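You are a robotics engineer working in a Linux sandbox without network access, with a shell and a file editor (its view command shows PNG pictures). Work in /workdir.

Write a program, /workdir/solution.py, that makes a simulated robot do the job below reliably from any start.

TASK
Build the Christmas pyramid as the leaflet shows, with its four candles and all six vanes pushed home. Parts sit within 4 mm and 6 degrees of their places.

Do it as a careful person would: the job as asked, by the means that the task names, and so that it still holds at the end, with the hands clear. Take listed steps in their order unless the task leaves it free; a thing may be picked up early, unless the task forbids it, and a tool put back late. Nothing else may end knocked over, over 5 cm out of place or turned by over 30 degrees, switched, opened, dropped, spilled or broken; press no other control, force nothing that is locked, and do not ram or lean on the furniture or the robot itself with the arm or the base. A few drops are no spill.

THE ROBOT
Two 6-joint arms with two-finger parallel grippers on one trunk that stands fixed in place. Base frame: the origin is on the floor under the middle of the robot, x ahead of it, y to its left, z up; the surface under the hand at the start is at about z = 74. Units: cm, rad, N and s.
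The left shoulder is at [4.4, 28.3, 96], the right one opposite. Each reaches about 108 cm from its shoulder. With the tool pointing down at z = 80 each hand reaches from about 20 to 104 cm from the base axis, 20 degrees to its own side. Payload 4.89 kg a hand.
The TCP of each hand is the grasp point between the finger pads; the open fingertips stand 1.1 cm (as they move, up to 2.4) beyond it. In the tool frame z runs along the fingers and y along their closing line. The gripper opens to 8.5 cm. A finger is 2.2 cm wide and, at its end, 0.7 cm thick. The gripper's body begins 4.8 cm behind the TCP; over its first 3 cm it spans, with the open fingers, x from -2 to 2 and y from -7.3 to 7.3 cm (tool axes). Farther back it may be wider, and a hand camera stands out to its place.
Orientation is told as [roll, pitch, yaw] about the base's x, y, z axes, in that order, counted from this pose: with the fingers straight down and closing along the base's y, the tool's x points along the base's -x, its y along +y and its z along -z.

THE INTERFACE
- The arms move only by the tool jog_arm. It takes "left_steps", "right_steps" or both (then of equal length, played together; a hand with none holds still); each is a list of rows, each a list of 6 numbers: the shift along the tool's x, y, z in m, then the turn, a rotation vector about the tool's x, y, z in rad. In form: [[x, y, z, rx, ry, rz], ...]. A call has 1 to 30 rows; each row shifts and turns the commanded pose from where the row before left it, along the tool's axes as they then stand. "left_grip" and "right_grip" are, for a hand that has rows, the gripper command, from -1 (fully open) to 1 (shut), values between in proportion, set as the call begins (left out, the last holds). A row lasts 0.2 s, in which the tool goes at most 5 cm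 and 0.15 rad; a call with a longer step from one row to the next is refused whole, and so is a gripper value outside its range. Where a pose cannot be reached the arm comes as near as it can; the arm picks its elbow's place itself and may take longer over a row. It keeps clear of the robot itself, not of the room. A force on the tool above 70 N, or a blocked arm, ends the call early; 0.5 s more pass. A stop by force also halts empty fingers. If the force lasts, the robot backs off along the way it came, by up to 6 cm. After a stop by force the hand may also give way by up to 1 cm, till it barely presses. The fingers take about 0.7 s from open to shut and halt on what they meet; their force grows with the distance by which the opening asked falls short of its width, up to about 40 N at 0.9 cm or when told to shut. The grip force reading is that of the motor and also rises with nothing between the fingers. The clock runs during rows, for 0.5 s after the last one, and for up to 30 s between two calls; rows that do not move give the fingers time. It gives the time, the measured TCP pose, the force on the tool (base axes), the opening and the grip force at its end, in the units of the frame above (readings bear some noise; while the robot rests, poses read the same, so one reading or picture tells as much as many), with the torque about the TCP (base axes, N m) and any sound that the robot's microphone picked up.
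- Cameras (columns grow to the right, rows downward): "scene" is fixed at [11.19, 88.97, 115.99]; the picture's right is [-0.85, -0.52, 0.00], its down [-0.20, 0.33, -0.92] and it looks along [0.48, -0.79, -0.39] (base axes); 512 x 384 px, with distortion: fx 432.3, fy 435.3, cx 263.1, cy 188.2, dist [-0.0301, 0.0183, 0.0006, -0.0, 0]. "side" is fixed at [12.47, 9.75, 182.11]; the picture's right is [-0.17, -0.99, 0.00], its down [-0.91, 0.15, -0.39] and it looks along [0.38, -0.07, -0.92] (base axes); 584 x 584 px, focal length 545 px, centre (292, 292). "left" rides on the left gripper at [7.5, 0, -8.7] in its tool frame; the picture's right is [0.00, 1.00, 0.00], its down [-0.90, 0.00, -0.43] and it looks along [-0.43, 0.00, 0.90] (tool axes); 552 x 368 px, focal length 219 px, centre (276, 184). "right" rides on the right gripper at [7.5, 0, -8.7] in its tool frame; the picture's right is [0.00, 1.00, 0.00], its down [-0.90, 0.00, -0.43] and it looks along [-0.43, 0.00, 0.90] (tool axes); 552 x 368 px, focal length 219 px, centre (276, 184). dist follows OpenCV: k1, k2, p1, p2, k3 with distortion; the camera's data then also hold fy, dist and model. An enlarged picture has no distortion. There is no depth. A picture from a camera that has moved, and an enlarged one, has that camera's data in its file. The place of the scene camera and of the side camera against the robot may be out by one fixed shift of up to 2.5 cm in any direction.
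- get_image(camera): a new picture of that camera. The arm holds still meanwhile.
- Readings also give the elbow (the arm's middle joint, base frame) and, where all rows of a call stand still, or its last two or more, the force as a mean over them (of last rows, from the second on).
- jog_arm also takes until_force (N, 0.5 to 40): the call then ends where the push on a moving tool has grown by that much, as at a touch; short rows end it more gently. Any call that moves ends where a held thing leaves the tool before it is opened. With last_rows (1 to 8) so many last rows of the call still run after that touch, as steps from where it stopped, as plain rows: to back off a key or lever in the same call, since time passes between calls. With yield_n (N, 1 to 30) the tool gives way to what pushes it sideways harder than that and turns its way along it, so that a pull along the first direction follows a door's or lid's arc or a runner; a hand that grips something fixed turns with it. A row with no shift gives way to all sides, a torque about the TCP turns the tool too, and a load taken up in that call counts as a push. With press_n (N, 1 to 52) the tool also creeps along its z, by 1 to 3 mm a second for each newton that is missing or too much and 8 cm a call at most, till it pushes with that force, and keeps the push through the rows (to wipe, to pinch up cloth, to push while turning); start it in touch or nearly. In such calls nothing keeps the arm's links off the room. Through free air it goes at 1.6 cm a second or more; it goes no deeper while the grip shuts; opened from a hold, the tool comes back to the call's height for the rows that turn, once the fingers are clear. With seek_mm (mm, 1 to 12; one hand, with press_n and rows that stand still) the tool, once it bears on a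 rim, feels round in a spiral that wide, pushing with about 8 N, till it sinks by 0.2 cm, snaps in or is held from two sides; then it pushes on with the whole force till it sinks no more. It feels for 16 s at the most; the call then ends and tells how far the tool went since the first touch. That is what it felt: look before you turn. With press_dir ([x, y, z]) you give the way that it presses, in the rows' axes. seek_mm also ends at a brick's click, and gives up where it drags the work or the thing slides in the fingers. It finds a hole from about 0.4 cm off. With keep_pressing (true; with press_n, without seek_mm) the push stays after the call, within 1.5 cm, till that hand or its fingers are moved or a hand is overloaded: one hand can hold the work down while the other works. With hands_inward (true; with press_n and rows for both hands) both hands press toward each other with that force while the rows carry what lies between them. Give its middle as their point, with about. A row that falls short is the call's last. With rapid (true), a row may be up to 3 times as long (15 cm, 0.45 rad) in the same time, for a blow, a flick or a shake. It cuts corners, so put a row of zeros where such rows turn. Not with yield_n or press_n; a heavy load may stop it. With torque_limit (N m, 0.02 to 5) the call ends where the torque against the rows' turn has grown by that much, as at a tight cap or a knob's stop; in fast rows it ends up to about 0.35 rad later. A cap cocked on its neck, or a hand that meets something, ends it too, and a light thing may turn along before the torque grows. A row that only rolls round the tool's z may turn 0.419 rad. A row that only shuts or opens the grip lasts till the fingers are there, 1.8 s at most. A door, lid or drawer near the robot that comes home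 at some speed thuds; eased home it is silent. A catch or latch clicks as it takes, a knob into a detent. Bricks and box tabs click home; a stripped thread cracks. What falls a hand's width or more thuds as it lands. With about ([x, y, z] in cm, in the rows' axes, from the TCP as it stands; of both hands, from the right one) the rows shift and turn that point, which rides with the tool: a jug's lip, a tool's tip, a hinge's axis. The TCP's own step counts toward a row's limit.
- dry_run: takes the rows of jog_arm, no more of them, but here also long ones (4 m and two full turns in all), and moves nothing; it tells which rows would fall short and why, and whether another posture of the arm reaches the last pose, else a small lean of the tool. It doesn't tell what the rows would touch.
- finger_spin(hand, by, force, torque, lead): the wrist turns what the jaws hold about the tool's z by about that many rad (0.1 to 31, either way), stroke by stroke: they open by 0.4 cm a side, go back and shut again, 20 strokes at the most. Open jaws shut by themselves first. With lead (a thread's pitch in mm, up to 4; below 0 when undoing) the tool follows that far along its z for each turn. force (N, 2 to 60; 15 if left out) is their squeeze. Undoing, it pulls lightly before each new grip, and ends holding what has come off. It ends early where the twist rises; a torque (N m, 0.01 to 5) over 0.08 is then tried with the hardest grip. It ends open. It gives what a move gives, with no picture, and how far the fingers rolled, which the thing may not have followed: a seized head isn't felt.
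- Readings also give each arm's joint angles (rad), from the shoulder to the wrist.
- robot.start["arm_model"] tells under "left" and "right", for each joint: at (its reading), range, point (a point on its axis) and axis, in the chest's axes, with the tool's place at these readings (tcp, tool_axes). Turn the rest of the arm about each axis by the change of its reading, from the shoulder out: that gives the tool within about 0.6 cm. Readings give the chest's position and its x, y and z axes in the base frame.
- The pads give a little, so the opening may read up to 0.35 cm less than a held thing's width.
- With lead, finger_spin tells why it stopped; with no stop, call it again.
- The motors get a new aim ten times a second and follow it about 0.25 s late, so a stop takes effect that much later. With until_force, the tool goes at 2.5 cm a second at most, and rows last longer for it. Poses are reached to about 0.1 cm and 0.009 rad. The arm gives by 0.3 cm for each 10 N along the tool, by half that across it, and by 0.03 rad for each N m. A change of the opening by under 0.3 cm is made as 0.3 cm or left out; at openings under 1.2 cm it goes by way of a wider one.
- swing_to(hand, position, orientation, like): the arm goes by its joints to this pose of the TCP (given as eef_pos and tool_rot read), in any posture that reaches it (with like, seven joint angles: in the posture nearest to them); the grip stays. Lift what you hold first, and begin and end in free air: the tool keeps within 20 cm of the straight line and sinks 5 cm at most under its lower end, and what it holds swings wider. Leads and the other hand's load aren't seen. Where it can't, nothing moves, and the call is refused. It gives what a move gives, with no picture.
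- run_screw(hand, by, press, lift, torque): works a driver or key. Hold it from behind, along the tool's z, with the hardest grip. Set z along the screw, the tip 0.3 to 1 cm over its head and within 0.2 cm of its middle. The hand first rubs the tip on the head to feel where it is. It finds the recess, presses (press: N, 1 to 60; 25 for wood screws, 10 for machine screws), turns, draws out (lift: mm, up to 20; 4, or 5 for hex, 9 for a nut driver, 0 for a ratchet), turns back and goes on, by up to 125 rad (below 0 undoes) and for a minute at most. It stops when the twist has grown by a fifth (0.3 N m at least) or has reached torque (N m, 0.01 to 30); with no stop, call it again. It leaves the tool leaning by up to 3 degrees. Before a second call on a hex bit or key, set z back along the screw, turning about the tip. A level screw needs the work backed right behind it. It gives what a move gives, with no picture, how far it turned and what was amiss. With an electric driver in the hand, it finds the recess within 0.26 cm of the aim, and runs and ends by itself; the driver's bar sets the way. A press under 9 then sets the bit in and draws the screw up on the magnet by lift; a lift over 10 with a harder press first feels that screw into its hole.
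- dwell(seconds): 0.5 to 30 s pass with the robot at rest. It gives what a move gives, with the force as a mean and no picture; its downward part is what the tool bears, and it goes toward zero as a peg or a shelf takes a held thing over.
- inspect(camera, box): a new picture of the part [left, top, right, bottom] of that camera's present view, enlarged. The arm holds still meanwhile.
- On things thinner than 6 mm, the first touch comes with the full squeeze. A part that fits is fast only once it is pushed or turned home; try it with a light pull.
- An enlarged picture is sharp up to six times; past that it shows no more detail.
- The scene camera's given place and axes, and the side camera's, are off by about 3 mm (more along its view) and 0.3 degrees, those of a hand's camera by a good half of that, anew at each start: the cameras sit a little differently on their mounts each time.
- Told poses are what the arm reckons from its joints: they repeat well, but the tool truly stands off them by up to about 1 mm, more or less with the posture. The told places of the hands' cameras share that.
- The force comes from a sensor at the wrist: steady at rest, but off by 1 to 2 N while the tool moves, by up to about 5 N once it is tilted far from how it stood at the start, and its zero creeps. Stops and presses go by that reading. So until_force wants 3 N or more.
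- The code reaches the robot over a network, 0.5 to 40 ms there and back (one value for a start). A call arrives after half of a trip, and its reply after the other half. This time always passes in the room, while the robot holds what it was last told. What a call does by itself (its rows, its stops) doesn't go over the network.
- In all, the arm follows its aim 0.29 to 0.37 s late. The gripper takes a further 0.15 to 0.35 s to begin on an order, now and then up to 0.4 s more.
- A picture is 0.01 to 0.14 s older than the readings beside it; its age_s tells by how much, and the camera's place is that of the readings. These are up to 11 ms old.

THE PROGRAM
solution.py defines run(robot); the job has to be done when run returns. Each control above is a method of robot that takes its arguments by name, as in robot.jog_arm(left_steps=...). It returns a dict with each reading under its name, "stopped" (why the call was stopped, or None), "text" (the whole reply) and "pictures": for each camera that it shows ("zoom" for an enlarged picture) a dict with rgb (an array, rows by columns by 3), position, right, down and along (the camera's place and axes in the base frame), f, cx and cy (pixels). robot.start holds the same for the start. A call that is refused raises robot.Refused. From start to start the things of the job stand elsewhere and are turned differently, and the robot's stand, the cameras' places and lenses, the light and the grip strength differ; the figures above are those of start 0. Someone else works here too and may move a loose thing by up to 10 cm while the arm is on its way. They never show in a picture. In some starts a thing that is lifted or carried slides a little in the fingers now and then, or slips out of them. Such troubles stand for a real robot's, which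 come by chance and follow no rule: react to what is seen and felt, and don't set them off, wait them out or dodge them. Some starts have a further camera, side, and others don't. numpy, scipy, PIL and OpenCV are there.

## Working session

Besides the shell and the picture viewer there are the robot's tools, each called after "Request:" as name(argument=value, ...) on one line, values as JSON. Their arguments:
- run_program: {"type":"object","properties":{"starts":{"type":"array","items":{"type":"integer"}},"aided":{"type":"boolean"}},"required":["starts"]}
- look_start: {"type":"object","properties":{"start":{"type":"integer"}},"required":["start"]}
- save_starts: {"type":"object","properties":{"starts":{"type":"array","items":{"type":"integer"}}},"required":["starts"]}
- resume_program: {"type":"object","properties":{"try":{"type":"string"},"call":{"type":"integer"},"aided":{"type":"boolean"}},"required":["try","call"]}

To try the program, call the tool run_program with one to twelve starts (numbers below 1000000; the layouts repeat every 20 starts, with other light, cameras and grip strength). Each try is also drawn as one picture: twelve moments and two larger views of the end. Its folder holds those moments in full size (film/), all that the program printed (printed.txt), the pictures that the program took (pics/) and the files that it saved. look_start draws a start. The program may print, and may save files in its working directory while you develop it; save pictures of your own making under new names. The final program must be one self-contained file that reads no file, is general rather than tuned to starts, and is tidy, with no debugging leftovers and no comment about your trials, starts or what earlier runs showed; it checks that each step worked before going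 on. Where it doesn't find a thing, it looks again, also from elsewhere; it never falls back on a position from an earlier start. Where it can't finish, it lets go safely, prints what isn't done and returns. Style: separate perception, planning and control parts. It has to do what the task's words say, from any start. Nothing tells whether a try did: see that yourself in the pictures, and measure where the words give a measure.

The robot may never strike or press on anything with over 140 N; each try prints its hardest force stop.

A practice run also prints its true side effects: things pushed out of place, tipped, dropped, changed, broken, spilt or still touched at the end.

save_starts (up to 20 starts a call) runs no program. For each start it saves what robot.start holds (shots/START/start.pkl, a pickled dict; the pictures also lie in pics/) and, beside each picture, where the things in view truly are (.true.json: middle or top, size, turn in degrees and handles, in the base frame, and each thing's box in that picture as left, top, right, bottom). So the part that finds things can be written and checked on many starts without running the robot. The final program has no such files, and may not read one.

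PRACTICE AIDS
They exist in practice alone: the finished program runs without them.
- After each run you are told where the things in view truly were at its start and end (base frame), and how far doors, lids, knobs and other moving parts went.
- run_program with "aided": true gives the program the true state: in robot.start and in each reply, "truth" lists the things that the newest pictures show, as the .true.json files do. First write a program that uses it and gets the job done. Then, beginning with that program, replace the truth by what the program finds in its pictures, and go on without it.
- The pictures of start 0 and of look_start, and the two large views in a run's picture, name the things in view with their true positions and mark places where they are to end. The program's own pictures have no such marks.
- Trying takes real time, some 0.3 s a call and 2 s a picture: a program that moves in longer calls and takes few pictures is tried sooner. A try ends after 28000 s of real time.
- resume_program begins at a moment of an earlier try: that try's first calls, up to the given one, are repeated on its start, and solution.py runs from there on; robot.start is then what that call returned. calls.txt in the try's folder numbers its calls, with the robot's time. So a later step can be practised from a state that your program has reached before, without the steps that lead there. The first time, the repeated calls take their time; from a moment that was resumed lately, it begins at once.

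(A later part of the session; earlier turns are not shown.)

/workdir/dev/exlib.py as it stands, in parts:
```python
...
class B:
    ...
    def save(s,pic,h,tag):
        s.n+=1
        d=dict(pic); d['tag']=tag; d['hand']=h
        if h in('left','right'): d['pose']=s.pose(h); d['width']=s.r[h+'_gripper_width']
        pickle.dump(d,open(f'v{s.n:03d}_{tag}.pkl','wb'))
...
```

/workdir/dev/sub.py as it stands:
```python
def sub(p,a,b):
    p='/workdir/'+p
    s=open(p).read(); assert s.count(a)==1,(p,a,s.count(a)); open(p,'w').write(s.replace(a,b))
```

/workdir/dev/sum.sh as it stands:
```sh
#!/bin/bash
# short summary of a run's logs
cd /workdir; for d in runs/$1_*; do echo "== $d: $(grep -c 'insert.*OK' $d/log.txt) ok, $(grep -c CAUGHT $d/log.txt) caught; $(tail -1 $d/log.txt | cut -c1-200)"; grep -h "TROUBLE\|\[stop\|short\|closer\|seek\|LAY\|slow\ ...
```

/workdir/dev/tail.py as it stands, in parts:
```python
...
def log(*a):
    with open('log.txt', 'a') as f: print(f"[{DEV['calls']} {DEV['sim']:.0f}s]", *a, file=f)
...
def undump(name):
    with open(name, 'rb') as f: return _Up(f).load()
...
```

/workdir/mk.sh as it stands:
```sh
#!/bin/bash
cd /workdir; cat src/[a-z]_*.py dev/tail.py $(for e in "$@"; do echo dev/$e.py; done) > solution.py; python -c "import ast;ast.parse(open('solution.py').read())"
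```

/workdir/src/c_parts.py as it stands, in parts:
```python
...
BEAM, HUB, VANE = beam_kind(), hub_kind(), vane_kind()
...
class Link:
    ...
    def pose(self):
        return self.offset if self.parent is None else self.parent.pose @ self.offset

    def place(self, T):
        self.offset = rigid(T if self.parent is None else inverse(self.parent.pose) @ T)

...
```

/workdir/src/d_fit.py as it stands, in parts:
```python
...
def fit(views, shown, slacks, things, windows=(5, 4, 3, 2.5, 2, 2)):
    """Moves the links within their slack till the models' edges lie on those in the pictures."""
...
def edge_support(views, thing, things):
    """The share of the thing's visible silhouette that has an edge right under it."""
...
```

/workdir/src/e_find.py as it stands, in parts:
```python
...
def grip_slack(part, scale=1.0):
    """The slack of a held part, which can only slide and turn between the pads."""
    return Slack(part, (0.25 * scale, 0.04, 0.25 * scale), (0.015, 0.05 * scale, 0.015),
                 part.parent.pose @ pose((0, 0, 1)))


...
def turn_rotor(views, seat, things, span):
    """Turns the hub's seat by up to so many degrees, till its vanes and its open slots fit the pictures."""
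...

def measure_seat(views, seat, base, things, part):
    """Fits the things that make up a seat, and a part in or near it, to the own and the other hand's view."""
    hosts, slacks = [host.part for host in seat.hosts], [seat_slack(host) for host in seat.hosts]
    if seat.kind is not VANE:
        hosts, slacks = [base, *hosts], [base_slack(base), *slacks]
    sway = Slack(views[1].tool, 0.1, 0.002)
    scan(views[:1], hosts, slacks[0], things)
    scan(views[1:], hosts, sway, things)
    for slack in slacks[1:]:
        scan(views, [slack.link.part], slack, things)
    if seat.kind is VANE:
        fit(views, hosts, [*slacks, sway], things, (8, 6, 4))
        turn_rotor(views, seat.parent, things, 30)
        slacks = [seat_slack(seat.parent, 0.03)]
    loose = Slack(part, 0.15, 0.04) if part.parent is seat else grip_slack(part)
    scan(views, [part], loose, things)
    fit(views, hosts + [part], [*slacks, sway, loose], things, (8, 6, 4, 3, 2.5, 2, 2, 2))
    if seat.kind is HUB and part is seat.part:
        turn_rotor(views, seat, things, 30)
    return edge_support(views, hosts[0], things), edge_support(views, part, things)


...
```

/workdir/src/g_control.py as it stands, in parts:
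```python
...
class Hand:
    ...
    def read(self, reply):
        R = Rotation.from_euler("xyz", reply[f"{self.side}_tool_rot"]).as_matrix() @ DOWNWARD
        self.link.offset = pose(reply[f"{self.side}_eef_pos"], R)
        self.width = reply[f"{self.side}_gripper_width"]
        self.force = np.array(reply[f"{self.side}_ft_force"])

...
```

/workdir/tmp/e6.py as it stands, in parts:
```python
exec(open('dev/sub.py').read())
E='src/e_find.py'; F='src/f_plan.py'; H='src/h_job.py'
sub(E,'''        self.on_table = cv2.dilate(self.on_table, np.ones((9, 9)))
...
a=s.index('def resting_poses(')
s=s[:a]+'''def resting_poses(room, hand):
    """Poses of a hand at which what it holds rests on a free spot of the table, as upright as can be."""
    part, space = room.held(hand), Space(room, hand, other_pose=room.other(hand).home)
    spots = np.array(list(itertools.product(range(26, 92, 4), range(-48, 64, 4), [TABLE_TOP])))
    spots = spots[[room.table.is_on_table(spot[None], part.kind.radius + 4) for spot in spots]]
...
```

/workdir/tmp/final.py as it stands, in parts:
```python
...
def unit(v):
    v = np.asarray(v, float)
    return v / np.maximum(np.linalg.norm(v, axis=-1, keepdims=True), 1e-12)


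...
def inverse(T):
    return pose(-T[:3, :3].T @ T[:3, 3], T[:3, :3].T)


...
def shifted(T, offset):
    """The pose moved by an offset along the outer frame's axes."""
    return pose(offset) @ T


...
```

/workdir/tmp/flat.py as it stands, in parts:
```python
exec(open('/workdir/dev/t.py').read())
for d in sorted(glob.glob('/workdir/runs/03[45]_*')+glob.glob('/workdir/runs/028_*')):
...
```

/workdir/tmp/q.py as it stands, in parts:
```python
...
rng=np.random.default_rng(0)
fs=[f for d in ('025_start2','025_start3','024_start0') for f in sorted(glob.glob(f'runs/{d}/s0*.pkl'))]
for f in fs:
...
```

```bash
cd /workdir && dev/sum.sh 039 170 20; grep -h "insert vane" runs/039_*/log.txt | cut -c1-170
```

```text
== runs/039_start226: 15 ok, 0 caught; [610 1116s] END cpu 124.16 real 2157.09
[95 179s]   [slow route] 2.1 27
[270 505s]   [short] right [ 0.829 -0.013  3.015] [ 0.  -0.  -0.1] time: 505.3 | left_eef_pos: [49.37, -2.03, 87.35] | left_tool_rot: [-0.012, 0.009, -3.091] | left_ft_fo
== runs/039_start247: 15 ok, 3 caught; [693 1308s] END cpu 149.96 real 2658.15
[247 448s]   [stop] stopped in row 5 (left hand): it sank and bears again, or is held from two sides; the commanded pose is now the measured one
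[247 448s]   [seek] [ 0.01  0.05 -1.16] ["left joints allow a turn about the tool's z of: [3.316, -2.618]", 'the left tool went since the first touch: [-0.03, 0.07, -1.17
[248 465s]   [seek] [ 0.05  0.23 -0.02] ["left joints allow a turn about the tool's z of: [3.316, -2.618]", 'the left tool went since the first touch: [0.03, 0.2, -0.01]'
[259 486s]   [stop] stopped in row 5 (left hand): it sank and bears again, or is held from two sides; the commanded pose is now the measured one
[259 486s]   [seek] [-0.15  0.02 -1.27] ["left joints allow a turn about the tool's z of: [3.316, -2.618]", 'the left tool went since the first touch: [-0.14, 0.05, -1.27
[260 503s]   [seek] [ 0.02  0.19 -0.02] ["left joints allow a turn about the tool's z of: [3.316, -2.618]", 'the left tool went since the first touch: [0.03, 0.17, -0.01]
[275 553s]   [stop] stopped in row 5 (left hand): it sank and bears again, or is held from two sides; the commanded pose is now the measured one
[275 553s]   [seek] [ 0.03  0.27 -1.33] ["left joints allow a turn about the tool's z of: [3.316, -2.618]", 'the left tool went since the first touch: [0.01, 0.26, -1.34]
[276 571s]   [seek] [ 0.13  0.17 -0.01] ["left joints allow a turn about the tool's z of: [3.316, -2.618]", 'the left tool went since the first touch: [0.15, 0.17, -0.01]
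[316 660s]   [stop] stopped in row 13 (left hand): the held thing left the tool; the commanded pose is now the measured one
[316 660s] TROUBLE the beam slipped out of the fingers  
[377 762s]   [stop] stopped in row 10 (right hand): the held thing left the tool; the commanded pose is now the measured one
[377 762s] TROUBLE the hub slipped out of the fingers  
== runs/039_start268: 15 ok, 0 caught; [613 1101s] END cpu 117.75 real 2085.07
== runs/039_start289: 15 ok, 0 caught; [579 1024s] END cpu 123.21 real 1940.59
[170 300s]   [stop] stopped in row 5 (left hand): it sank and bears again, or is held from two sides; the commanded pose is now the measured one
[170 300s]   [seek] [-0.09 -0.01 -1.16] ["left joints allow a turn about the tool's z of: [1.745, -4.189]", 'the left tool went since the first touch: [-0.08, 0.01, -1.16
== runs/039_start310: 15 ok, 0 caught; [603 1068s] END cpu 124.27 real 2084.7
[25 50s]   closer turntable [79.8 55.4 82.1] 1
[264 479s]   [short] left [-0.078 -0.046  0.647] [0.  0.1 0. ] time: 479.1 | left_eef_pos: [72.59, 1.23, 86.49] | left_tool_rot: [0.009, 0.003, -2.929] | left_ft_force: [
== runs/039_start331: 15 ok, 0 caught; [591 1056s] END cpu 121.68 real 2074.23
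[374 693s]   insert vane OK [ 0.    0.   -0.09]  2.42(0.05,0.04):0.0 1.55(0.01,0.10):0.5 1.12:0.1 <0.18> 0.50 0.12:0.0 -0.02:0.1 -0.20:1.5
[419 770s]   insert vane OK [ 0.    0.   -0.09]  2.41(0.08,0.09):0.0 1.55(0.05,0.09):-0.7 1.12:-0.5 <0.11> 0.48 0.06:-0.0 -0.01:-0.3 -0.17:-0.1 -0.27:0.9 -0.40:1.5
[461 843s]   insert vane OK [ 0.    0.   -0.09]  2.41(0.05,0.12):0.0 1.57(-0.05,0.08):0.8 1.09:0.2 <0.26> 0.39 0.13:-0.3 -0.03:0.1 -0.17:0.4 -0.31:1.8
[503 916s]   insert vane OK [ 0.    0.   -0.09]  2.39(-0.03,0.06):0.0 1.55(0.01,0.03):0.1 1.13:0.4 <0.25> 0.50 0.06:0.2 -0.00:0.3 -0.21:0.7 -0.27:1.5
[545 990s]   insert vane OK [ 0.    0.   -0.09]  2.49(0.04,0.08):0.0 1.61(0.02,0.12):-0.6 1.20:-0.6 <0.21> 0.53 0.09:-1.0 -0.06:-0.7 -0.16:-0.1 -0.31:1.1
[591 1073s]   insert vane OK [ 0.    0.   -0.09]  2.32(0.04,0.05):0.0 1.50(0.00,0.02):-0.9 1.08:-0.5 <0.16> 0.41 0.00:-0.2 -0.13:-0.3 -0.21:-0.2 -0.35:0.9 -0.44:1.5
[462 906s]   insert vane OK [ 0.    0.   -0.09]  2.43(0.08,0.21):0.0 1.55(0.05,0.11):-0.0 1.08:0.2 <0.13> 0.47 0.09:0.3 -0.07:0.6 -0.18:0.9 -0.28:0.6 -0.40:1.7
[508 980s]   insert vane OK [ 0.    0.   -0.09]  2.57(-0.05,0.17):0.0 1.57(0.02,0.18):-0.1 1.20:-1.1 <0.13> 0.47 0.09:-1.1 -0.03:-0.2 -0.14:-0.6 -0.33:0.1 -0.48:0.3 -0.52
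[552 1059s]   insert vane OK [ 0.    0.   -0.09]  2.44(-0.01,0.14):0.0 1.54(0.03,0.15):0.2 1.15:0.3 <0.17> 0.49 0.06:0.4 -0.04:0.5 -0.15:0.7 -0.32:1.9
[597 1131s]   insert vane OK [ 0.    0.   -0.09]  2.40(0.01,0.01):0.0 1.52(0.06,0.04):0.2 1.11:0.1 <0.04> 0.48 0.11:0.3 -0.08:-0.0 -0.18:0.7 -0.29:0.9 -0.39:0.5 -0.53:1.6
[635 1194s]   insert vane OK [ 0.    0.   -0.09]  2.33(-0.05,0.04):0.0 1.52(0.05,0.05):0.4 1.10:0.4 <0.11> 0.44 0.05:0.1 -0.07:1.3
[675 1261s]   insert vane OK [ 0.    0.   -0.09]  2.42(-0.01,-0.06):0.0 1.57(-0.01,0.01):-0.2 1.06:-0.1 <-0.11> 0.47 0.05:0.1 -0.04:0.3 -0.20:1.2
[376 684s]   insert vane OK [ 0.    0.   -0.09]  2.43(-0.11,0.02):0.0 1.52(-0.05,-0.01):-0.4 1.05:-0.5 <0.11> 0.43 0.07:0.1 -0.03:0.9 -0.15:1.3
[421 756s]   insert vane OK [ 0.    0.   -0.09]  2.52(-0.01,0.07):0.0 1.64(0.02,0.03):-0.4 1.15:-0.9 <0.13> 0.52 0.13:-0.2 -0.09:-0.6 -0.19:-0.3 -0.33:0.6 -0.41:0.5 -0.59
[463 827s]   insert vane OK [ 0.    0.   -0.09]  2.34(-0.02,0.19):0.0 1.50(-0.00,0.21):0.3 1.05:0.4 <0.23> 0.45 0.05:0.0 -0.09:0.6 -0.17:0.7 -0.34:1.7
[509 906s]   insert vane OK [ 0.    0.   -0.09]  2.38(-0.03,0.05):0.0 1.59(-0.01,0.06):-0.2 1.11:-0.2 <0.19> 0.48 0.11:-0.3 -0.03:-0.3 -0.15:0.4 -0.27:0.9 -0.41:0.8 -0.54
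[551 983s]   insert vane OK [ 0.    0.   -0.09]  2.35(0.02,0.08):0.0 1.56(-0.04,0.07):0.1 1.08:-0.2 <0.14> 0.40 0.12:0.3 -0.10:0.4 -0.20:2.2
[594 1058s]   insert vane OK [ 0.    0.   -0.09]  2.49(-0.11,0.11):0.0 1.60(-0.05,0.10):-0.2 1.11:-0.3 <0.01> 0.51 0.18:-0.6 -0.02:0.1 -0.14:-0.3 -0.30:1.1
[355 631s]   insert vane OK [ 0.    0.   -0.09]  2.41(-0.00,0.07):0.0 1.51(0.04,0.12):0.2 1.05:-0.3 <0.05> 0.39 0.04:0.1 -0.06:-0.1 -0.15:-0.5 -0.28:1.1
[396 701s]   insert vane OK [ 0.    0.   -0.09]  2.42(0.02,0.10):0.0 1.56(-0.02,0.08):-0.0 1.10:-0.8 <0.10> 0.42 0.10:-0.6 -0.05:0.3 -0.15:1.0
[436 768s]   insert vane OK [ 0.    0.   -0.09]  2.39(-0.02,0.06):0.0 1.55(0.05,0.10):0.7 1.13:0.0 <0.13> 0.43 0.13:-0.3 -0.06:0.5 -0.15:1.4
[476 836s]   insert vane OK [ 0.    0.   -0.09]  2.34(0.05,0.08):0.0 1.48(0.03,0.03):-0.1 1.03:-0.5 <-0.06> 0.43 0.04:0.5 -0.04:0.5 -0.25:1.4
[520 911s]   insert vane OK [ 0.    0.   -0.09]  2.37(-0.00,0.14):0.0 1.54(0.03,0.16):0.3 1.14:-0.1 <0.13> 0.51 0.07:-0.0 -0.02:0.1 -0.16:0.7 -0.34:2.3
[561 981s]   insert vane OK [ 0.    0.   -0.09]  2.53(0.04,0.10):0.0 1.54(0.06,0.08):-0.4 1.11:0.0 <0.06> 0.51 0.13:0.2 -0.03:-0.2 -0.21:0.5 -0.31:1.3
[372 663s]   insert vane OK [ 0.    0.   -0.09]  2.43(0.01,0.03):0.0 1.55(0.03,0.09):0.1 1.10:-0.0 <-0.01> 0.51 0.10:0.3 -0.04:-0.1 -0.15:1.1
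[417 740s]   insert vane OK [ 0.    0.   -0.09]  2.44(-0.09,0.10):0.0 1.55(-0.08,0.10):0.1 1.12:-0.1 <0.20> 0.46 0.01:0.2 0.01:0.4 -0.14:0.7 -0.26:0.7 -0.40:1.3
[457 810s]   insert vane OK [ 0.    0.   -0.09]  2.37(-0.03,0.15):0.0 1.45(-0.04,0.17):0.0 1.09:-0.5 <0.09> 0.43 0.05:-0.0 -0.06:0.6 -0.16:1.8
[499 880s]   insert vane OK [ 0.    0.   -0.09]  2.45(0.04,0.03):0.0 1.51(-0.01,0.02):0.3 1.14:0.5 <0.21> 0.51 0.10:0.4 0.03:0.5 -0.19:0.9 -0.28:1.6
[541 954s]   insert vane OK [ 0.    0.   -0.09]  2.43(-0.07,0.18):0.0 1.53(-0.07,0.19):-0.1 1.16:-0.1 <0.16> 0.46 0.10:0.0 -0.03:-0.1 -0.20:0.2 -0.30:1.5
[584 1024s]   insert vane OK [ 0.    0.   -0.09]  2.33(0.04,0.04):0.0 1.49(0.07,0.09):-0.3 1.04:0.2 <0.21> 0.38 0.03:0.2 -0.11:0.4 -0.16:0.7 -0.34:0.7 -0.45:1.3
[369 662s]   insert vane OK [ 0.    0.   -0.09]  2.43(-0.07,0.15):0.0 1.56(-0.06,0.09):0.1 1.16:0.2 <0.16> 0.49 0.07:0.1 -0.05:0.3 -0.13:0.2 -0.34:1.7
[410 730s]   insert vane OK [ 0.    0.   -0.09]  2.35(-0.00,0.05):0.0 1.47(-0.02,0.03):-0.2 1.03:-0.5 <0.16> 0.47 0.05:-0.3 -0.10:0.3 -0.20:0.0 -0.30:1.2
[456 817s]   insert vane OK [ 0.    0.   -0.09]  2.42(0.09,0.03):0.0 1.51(0.05,0.05):-0.1 1.09:-0.1 <0.08> 0.46 0.08:-0.3 -0.07:0.1 -0.19:0.0 -0.30:0.9 -0.45:1.7
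[493 879s]   insert vane OK [ 0.    0.   -0.09]  2.35(-0.09,0.02):0.0 1.50(-0.05,-0.01):-0.2 1.01:-0.1 <0.02> 0.39 0.07:0.1 -0.10:1.2
[533 947s]   insert vane OK [ 0.    0.   -0.09]  2.38(0.04,0.11):0.0 1.58(-0.01,0.10):-0.2 1.08:-0.1 <0.04> 0.42 0.04:-0.4 -0.08:-0.3 -0.19:1.1
[573 1015s]   insert vane OK [ 0.    0.   -0.09]  2.35(0.01,0.04):0.0 1.54(0.05,0.00):0.2 1.10:0.0 <0.02> 0.45 0.11:0.4 -0.04:0.4 -0.26:1.8
```

```bash
cd /workdir && awk -F'[[ ]' '$2>=222 && $2<=400' runs/039_start247/log.txt | grep -v "\[stop\]" | cut -c1-250; ls runs/039_start247/o02[2-9]*; awk -F'[[ ]' '$2>=150 && $2<=178' runs/039_start289/log.txt | cut -c1-200; grep short runs/039_start226/log.txt | cut -c1-1100
```

```text
[223 405s]   insert candle OK [0. 0. 0.]  1.75(0.00,0.02):0.0 0.95(-0.01,0.02):0.5 0.44:0.4 0.45 0.12:0.4 0.01:2.9 0.02:5.5 0.02:9.9
[227 409s]   meas candle sup 0.79 0.99 seat [0.02 0.01 0.  ] [-0.1  0.4 -0.2] part [0.04 0.04 0.17] [-0.1 -0.4  0.2] SEATED
[227 409s] CHOOSE (0, True) 3.2 candle left [46.2 42.2 78.2] grasp [0.  0.  6.1] [180.   0. 180.] cpu 0.16
[229 414s]   fit candle 1 0.96 [ 0.01  0.01 -1.47] [0.2 0.1 0.1]
[231 416s]   fit candle 2 0.99 [ 0.17 -0.18 -1.72] [-0.8 -0.8 -5.8]
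[238 430s]   fit candle 1 0.98 [-0.21  0.01  0.24] [ 0.1 -1.6  0. ]
[238 430s]   fit base 1 0.83 [ 0.05 -0.05 -0.04] [ 0.  -0.   0.1]
[242 438s]   meas candle sup 0.74 0.92 seat [-0.04  0.   -0.04] [-0.3  0.  -0.1] part [ 0.02 -0.01 -0.01] [-0.2 -1.3 -0. ] 
[247 448s]   [seek] [ 0.01  0.05 -1.16] ["left joints allow a turn about the tool's z of: [3.316, -2.618]", 'the left tool went since the first touch: [-0.03, 0.07, -1.17]', 'stopped in row 5 (left hand): it sank and bears again, or is held from two 
[248 465s]   [seek] [ 0.05  0.23 -0.02] ["left joints allow a turn about the tool's z of: [3.316, -2.618]", 'the left tool went since the first touch: [0.03, 0.2, -0.01]'] None
[249 468s]   insert candle CAUGHT [0. 0. 0.]  1.75(-0.03,0.05):0.0 1.55(-0.00,0.11)! 2.35
[251 470s]   fit candle 1 0.98 [-0.01  0.    0.09] [0.1 0.5 0. ]
[251 470s]   fit base 1 0.85 [ 0.14 -0.01 -0.04] [ 0. -0. -1.]
[254 474s]   meas candle sup 0.79 0.92 seat [ 0.01 -0.01 -0.01] [-0.2  0.  -0.1] part [ 0.06 -0.   -0.12] [-0.1 -1.5 -0. ] 
[259 486s]   [seek] [-0.15  0.02 -1.27] ["left joints allow a turn about the tool's z of: [3.316, -2.618]", 'the left tool went since the first touch: [-0.14, 0.05, -1.27]', 'stopped in row 5 (left hand): it sank and bears again, or is held from two 
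[260 503s]   [seek] [ 0.02  0.19 -0.02] ["left joints allow a turn about the tool's z of: [3.316, -2.618]", 'the left tool went since the first touch: [0.03, 0.17, -0.01]'] None
[261 505s]   insert candle CAUGHT [0. 0. 0.]  1.61(-0.04,-0.08):0.0 1.59(-0.04,-0.07)! 2.31
[263 511s]   fit candle 1 0.93 [0.02 0.02 0.1 ] [0.2 0.8 0. ]
[263 511s]   fit base 1 0.87 [ 0.12 -0.13 -0.01] [-0.  -0.  -0.7]
[270 539s]   meas candle sup 0.8 0.94 seat [ 0.    0.05 -0.04] [-0.3  0.   0.1] part [ 0.02 -0.01 -0.07] [-0.2 -1.1 -0. ] 
[275 553s]   [seek] [ 0.03  0.27 -1.33] ["left joints allow a turn about the tool's z of: [3.316, -2.618]", 'the left tool went since the first touch: [0.01, 0.26, -1.34]', 'stopped in row 5 (left hand): it sank and bears again, or is held from two s
[276 571s]   [seek] [ 0.13  0.17 -0.01] ["left joints allow a turn about the tool's z of: [3.316, -2.618]", 'the left tool went since the first touch: [0.15, 0.17, -0.01]'] None
[277 573s]   insert candle CAUGHT [-0.1  0.   0. ]  1.74(-0.00,-0.13):0.0 1.70(-0.01,-0.12)! 2.38
[279 578s]   fit candle 1 0.97 [-0.04  0.02  0.11] [0.2 1.  0. ]
[279 578s]   fit base 1 0.87 [ 0.05 -0.2  -0.01] [-0.  -0.  -2.7]
[287 609s]   meas candle sup 0.72 0.98 seat [-0.02  0.08 -0.02] [-0.2 -0.2 -0.1] part [ 0.12 -0.01 -0.34] [0.5 1.4 0.2] 
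[301 631s]   insert candle OK [0.1 0.  0. ]  1.68(-0.07,0.06):0.0 0.81(-0.02,0.07):-0.0 0.42:0.1 0.42 0.08:1.6 0.08:5.5 0.08:10.7
[305 635s]   meas candle sup 0.7 0.99 seat [-0.02  0.01  0.02] [-0.3 -0.1  0. ] part [-0.03  0.05  0.15] [-0.   0.1 -4.7] SEATED
[305 635s] CHOOSE (0, True) 4.6 beam left [40.1 48.8 75.4] grasp [0.  0.  2.4] [180.   0. 180.] cpu 0.14
[309 649s]   fit beam 1 0.82 [-0.    0.02 -0.71] [ 8.2 -3.6  0.4]
[311 651s]   fit beam 2 0.93 [ 0.02 -0.   -0.03] [0.6 0.6 0.1]
[316 660s] TROUBLE the beam slipped out of the fingers  
[328 670s] stock 8 complete base:[49.6  2.4 75.7]/0.63 candle rack:[53.4 33.4 75. ]/0.86 vane rack:[ 50.4 -28.2  76. ]/0.78 leaflet:[75.7  8.7 87.2]/0.64 vane:[ 48.  -34.3  77.8]/0.95 vane:[ 55.3 -33.9  77.8]/0.89 vane:[ 62.7 -33.6  77.5]/0.8 vane:[ 
[328 670s] CHOOSE (0, True) 4.6 beam left [39.4 48.8 75.4] grasp [0.  0.  2.4] [180.   0. 180.] cpu 0.1
[331 684s]   fit beam 1 0.95 [ 0.04 -0.04 -0.79] [ 7.  -4.1  0.6]
[333 686s]   fit beam 2 0.98 [ 0.    0.02 -0.05] [0.1 0.2 0.1]
[341 704s]   fit beam 1 0.93 [ 0.03  0.   -0.07] [-0.  -0.2  0. ]
[341 704s]   fit base 1 0.89 [ 0.01 -0.16 -0.02] [ 0.  -0.   0.1]
[345 711s]   meas beam sup 0.81 0.96 seat [-0.03 -0.01 -0.06] [ 0.1 -0.  -0. ] part [-0.    0.    0.02] [-0.1 -0.1  0. ] 
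[363 743s]   insert beam OK [0. 0. 0.]  5.37(0.03,0.06):0.0 4.55(0.03,0.08):0.4 4.05:0.4 3.49:0.5 2.27:0.3 1.21:0.4 0.47 0.06:0.6 0.03:3.9
[368 748s]   meas beam sup 0.82 0.97 seat [-0.03 -0.   -0.05] [ 0.1 -0.  -0. ] part [ 0.05 -0.    0.02] [-0.1 -0.1  0.1] SEATED
[368 748s] CHOOSE (0, True) 3.3 hub right [ 39.1 -24.3  77.5] grasp [0.  0.  5.9] [180.   0. 180.] cpu 0.21
[370 751s]   fit hub 1 0.87 [ 0.04 -0.01  0.  ] [-0.3  1.5 -3.4]
[372 753s]   fit hub 2 0.89 [ 0.01 -0.02 -0.05] [0.  0.1 0.1]
[377 762s] TROUBLE the hub slipped out of the fingers  
[389 774s] stock 8 complete base:[49.5  2.4 75.7]/0.66 candle rack:[53.4 33.5 75. ]/0.91 vane rack:[ 50.4 -28.2  75.8]/0.75 leaflet:[75.7  8.8 87.3]/0.64 vane:[ 48.1 -34.3  77.7]/0.96 vane:[ 55.3 -33.9  77.7]/0.94 vane:[ 62.7 -33.6  77.4]/0.79 vane:[
[389 774s] CHOOSE (0, True) 3.3 hub right [ 39.1 -24.3  77.4] grasp [0.  0.  5.9] [180.   0. 180.] cpu 0.55
[391 784s]   fit hub 1 0.9 [0.02 0.05 0.1 ] [ 0.1  1.2 -0.5]
[393 786s]   fit hub 2 0.85 [ 0.01 -0.03 -0.05] [0.2 0.2 0.2]
runs/039_start247/o0227_meas_candle.jpg
runs/039_start247/o0231_fit_candle.jpg
runs/039_start247/o0242_meas_candle.jpg
runs/039_start247/o0254_meas_candle.jpg
runs/039_start247/o0270_meas_candle.jpg
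runs/039_start247/o0287_meas_candle.jpg
[150 258s]   meas candle sup 0.7 0.98 seat [ 0.01  0.01 -0.02] [ 0.1 -0.2 -0. ] part [ 0.03 -0.02 -0.  ] [-0.6 -0.4 -0.1] SEATED
[150 258s] CHOOSE (0, True) 3.2 candle left [34.2 28.8 78.3] grasp [0.  0.  6.1] [180.   0. 180.] cpu 0.63
[152 263s]   fit candle 1 0.93 [ 0.15 -0.47 -1.49] [-3.7 -0.3  0. ]
[154 265s]   fit candle 2 0.93 [ 0.09 -0.08 -1.58] [-0.5 -0.4  0.6]
[161 280s]   fit candle 1 0.95 [-0.17 -0.02  0.54] [-0.2 -3.  -0. ]
[161 280s]   fit base 1 0.81 [ 0.01  0.01 -0.05] [ 0.   0.  -0.1]
[165 289s]   meas candle sup 0.79 0.95 seat [ 0.02 -0.02 -0.01] [-0.2  0.2  0.2] part [ 0.16  0.02 -0.48] [0.7 3.5 0.1] 
[170 300s]   [stop] stopped in row 5 (left hand): it sank and bears again, or is held from two sides; the commanded pose is now the measured one
[170 300s]   [seek] [-0.09 -0.01 -1.16] ["left joints allow a turn about the tool's z of: [1.745, -4.189]", 'the left tool went since the first touch: [-0.08, 0.01, -1.16]', 'stopped in row 5 (left ha
[170 300s]   insert candle OK [0. 0. 0.]  1.73(0.01,-0.02):0.0 1.20(0.03,-0.01)!
[174 304s]   meas candle sup 0.81 0.98 seat [0.03 0.01 0.01] [-0.3  0.2 -0.1] part [-0.04 -0.01  0.09] [ 0.1 -0.2 -3.8] SEATED
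[174 304s] CHOOSE (0, True) 3.2 candle left [33.9 34.9 78.3] grasp [0.155 0.    6.08 ] [180. -15. 180.] cpu 1.24
[176 309s]   fit candle 1 0.98 [ 0.07  0.25 -1.42] [ 1.2  0.3 -0. ]
[178 311s]   fit candle 2 0.93 [ 0.05 -0.2  -1.68] [-0.9 -0.1  0.9]
[270 505s]   [short] right [ 0.829 -0.013  3.015] [ 0.  -0.  -0.1] time: 505.3 | left_eef_pos: [49.37, -2.03, 87.35] | left_tool_rot: [-0.012, 0.009, -3.091] | left_ft_force: [-0.6, 0.0, -0.1] | left_wrist_torque: [-0.01, -0.08, -0.01] | left_gripper_width: 2.52 | left_gripper_force: 0.1 | left_joint angles: [0.579, 0.449, 0.0, 1.742, 2.19, 1.587, -2.51] | left_elbow: [21.0, 31.32, 134.3] | right_eef_pos: [26.69, 28.48, 79.62] | right_tool_rot: [0.0, -0.258, 1.281] | right_ft_force: [0.5, 1.5, -1.0] | right_wrist_torque: [-0.17, 0.08, 0.01] | right_gripper_width: 2.8 | right_gripper_force: 42.8 | right_joint angles: [1.086, 0.724, 0.0, 1.618, 2.595, 1.522, -0.19] | right_elbow: [18.5, -16.79, 127.8] | right hand out of reach, approached as far as the arm can: row 6 (row 6: the arm would meet the other arm; short by 0.5 cm and 0.0 rad) | right joints allow a turn about the tool's z of: [3.142, -2.793] | chest position: [0.0, 0.01, 95.99] | chest axes: [[
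```

```bash
cd /workdir && python -c "
from PIL import Image
import numpy as np
ims=[np.array(Image.open(f'runs/039_start247/o{n}_meas_candle.jpg')) for n in ('0242','0270','0287')]
Image.fromarray(np.vstack(ims)).save('tmp/a.png')"
```

```text
(no output)
```

View /workdir/tmp/a.png

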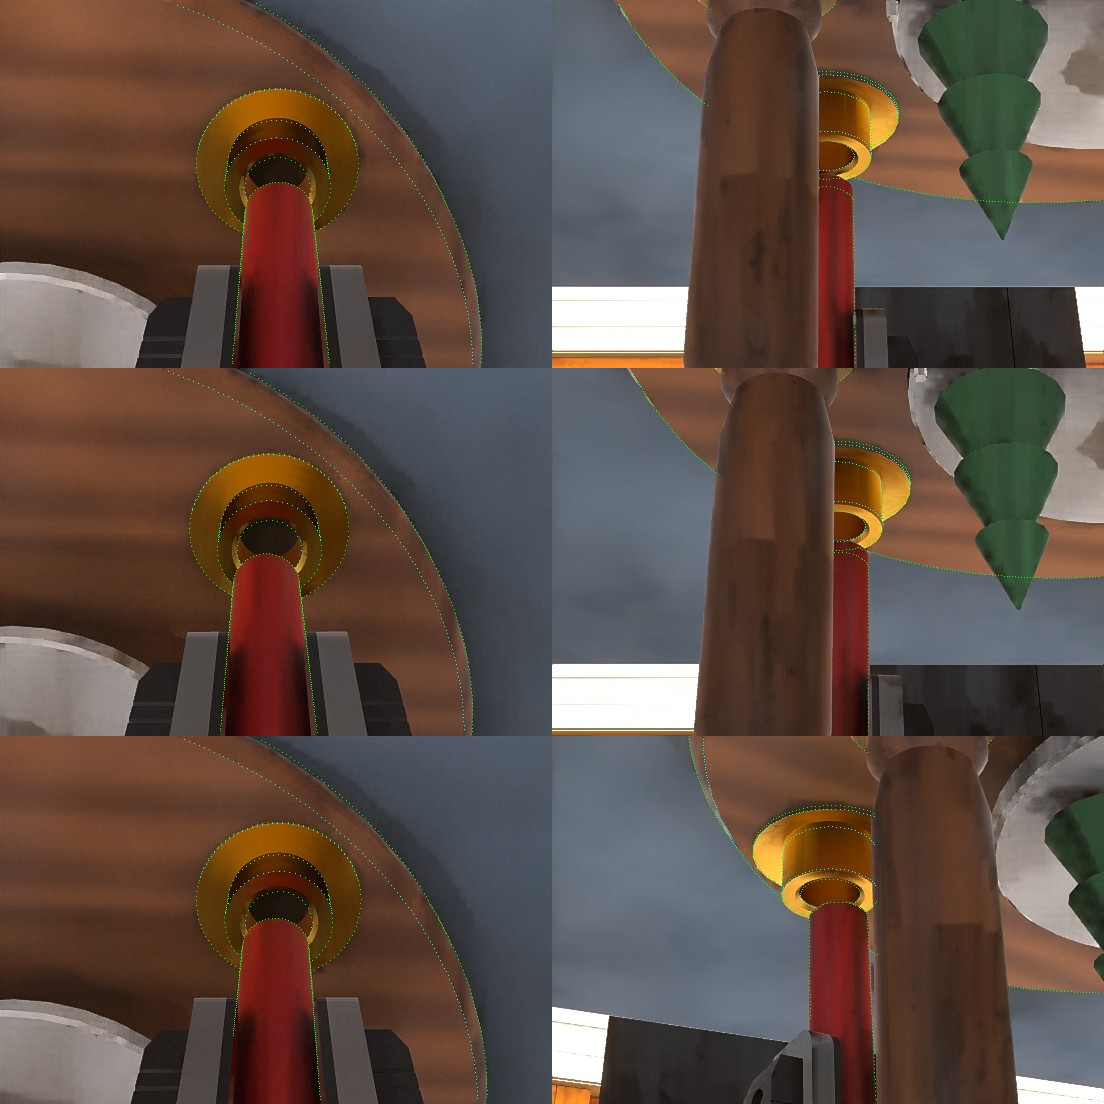

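```bash
cd /workdir && cat > tmp/dep.py <<'EOF'
exec(open('/workdir/dev/t.py').read())
import re
def variant(views, part, things, shifts):
    start, ray = part.pose, unit(part.pose[:3, 3] - views[0].eye)
    res=[]
    for shift in shifts:
        part.place(shifted(start, shift * ray))
        fit(views, [part], [grip_slack(part)], things, (8, 6, 4, 3, 2.5, 2))
        res.append((edge_support(views, part, things), (inverse(start) @ part.pose)[:3,3]))
    part.place(start)
    return res
n=0;t0=time.time()
for d in sys.argv[1:]:
  for dd in sorted(glob.glob(d)):
    logl=open(dd+'/log.txt').read().split('\n')
    for f in sorted(glob.glob(dd+'/s0*.pkl')):
        views,things,seat,part,c=undump(f)
        if part.parent is seat: continue
        call=int(f[-8:-4]); nxt=[l for l in logl if 'insert' in l and int(re.match(r'\[(\d+)',l).group(1))>call]
        s0=edge_support(views,part,things)
        res=variant(views,part,things,(0.4,-0.4)); n+=1
        b=max(res,key=lambda r:r[0])
        if np.linalg.norm(b[1])>0.08 and b[0]>s0: print(f[-22:],part.kind.name,round(s0,3),[(round(r[0],3),r[1].round(2)) for r in res],nxt[0][12:130] if nxt else '',flush=True)
print(n,time.time()-t0)
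EOF
(timeout 560 python tmp/dep.py 'runs/039_*' > tmp/d1.txt 2>&1 & timeout 560 python tmp/dep.py 'runs/036_*' 'runs/034_*' > tmp/d2.txt 2>&1; wait); cat tmp/d1.txt tmp/d2.txt | sed 's/np.float64//g; s/array//g' | cut -c1-260
```

```text
039_start247/s0242.pkl candle 0.919 [((0.966), ([ 0.11,  0.  , -0.27])), ((0.911), ([-0.02, -0.  ,  0.04]))]  insert candle CAUGHT [0. 0. 0.]  1.75(-0.03,0.05):0.0 1.55(-0.00,0.11)! 2.35
039_start247/s0254.pkl candle 0.921 [((0.973), ([ 0.08,  0.  , -0.22])), ((0.924), ([-0.01, -0.  ,  0.03]))]  insert candle CAUGHT [0. 0. 0.]  1.61(-0.04,-0.08):0.0 1.59(-0.04,-0.07)! 2.31
039_start247/s0270.pkl candle 0.942 [((0.992), ([ 0.1 ,  0.  , -0.27])), ((0.946), ([-0.01, -0.  ,  0.04]))]  insert candle CAUGHT [-0.1  0.   0. ]  1.74(-0.00,-0.13):0.0 1.70(-0.01,-0.12)! 2.38
94 9.740421056747437
/034_start19/s0166.pkl candle 0.912 [((0.993), ([0.17, 0.01, 0.08])), ((0.909), ([0.  , 0.  , 0.03]))]  insert candle OK [0. 0. 0.]  1.74(-0.07,0.07):0.0 1.14(-0.07,-0.00):4.2
197 20.854546308517456
```

```bash
cd /workdir && cat > tmp/edit.py <<'EOF'
exec(open('dev/sub.py').read())
sub('src/e_find.py', '''def measure_seat(views, seat, base, things, part):''', '''def try_depths(views, part, things):
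    """A hand's own camera hardly tells how far off the held part is, so it is fitted from nearer and farther too."""
    known, best = part.pose, (edge_support(views, part, things) + 0.02, part.offset)
    for shift in (0.4, -0.4):
        part.place(shifted(known, shift * unit(known[:3, 3] - views[0].eye)))
        fit(views, [part], [grip_slack(part)], things, (8, 6, 4, 3, 2.5, 2))
        best = max(best, (edge_support(views, part, things), part.offset), key=lambda item: item[0])
    part.offset = best[1]


def measure_seat(views, seat, base, things, part):''')
sub('src/e_find.py', '''    if seat.kind is HUB and part is seat.part:
        turn_rotor(views, seat, things, 30)
''', '''    if part is not seat.part:
        try_depths(views, part, things)
    elif seat.kind is HUB:
        turn_rotor(views, seat, things, 30)
''')
EOF
python tmp/edit.py && awk 'length>120' src/*.py; ./mk.sh full
```

```text
(no output)
```

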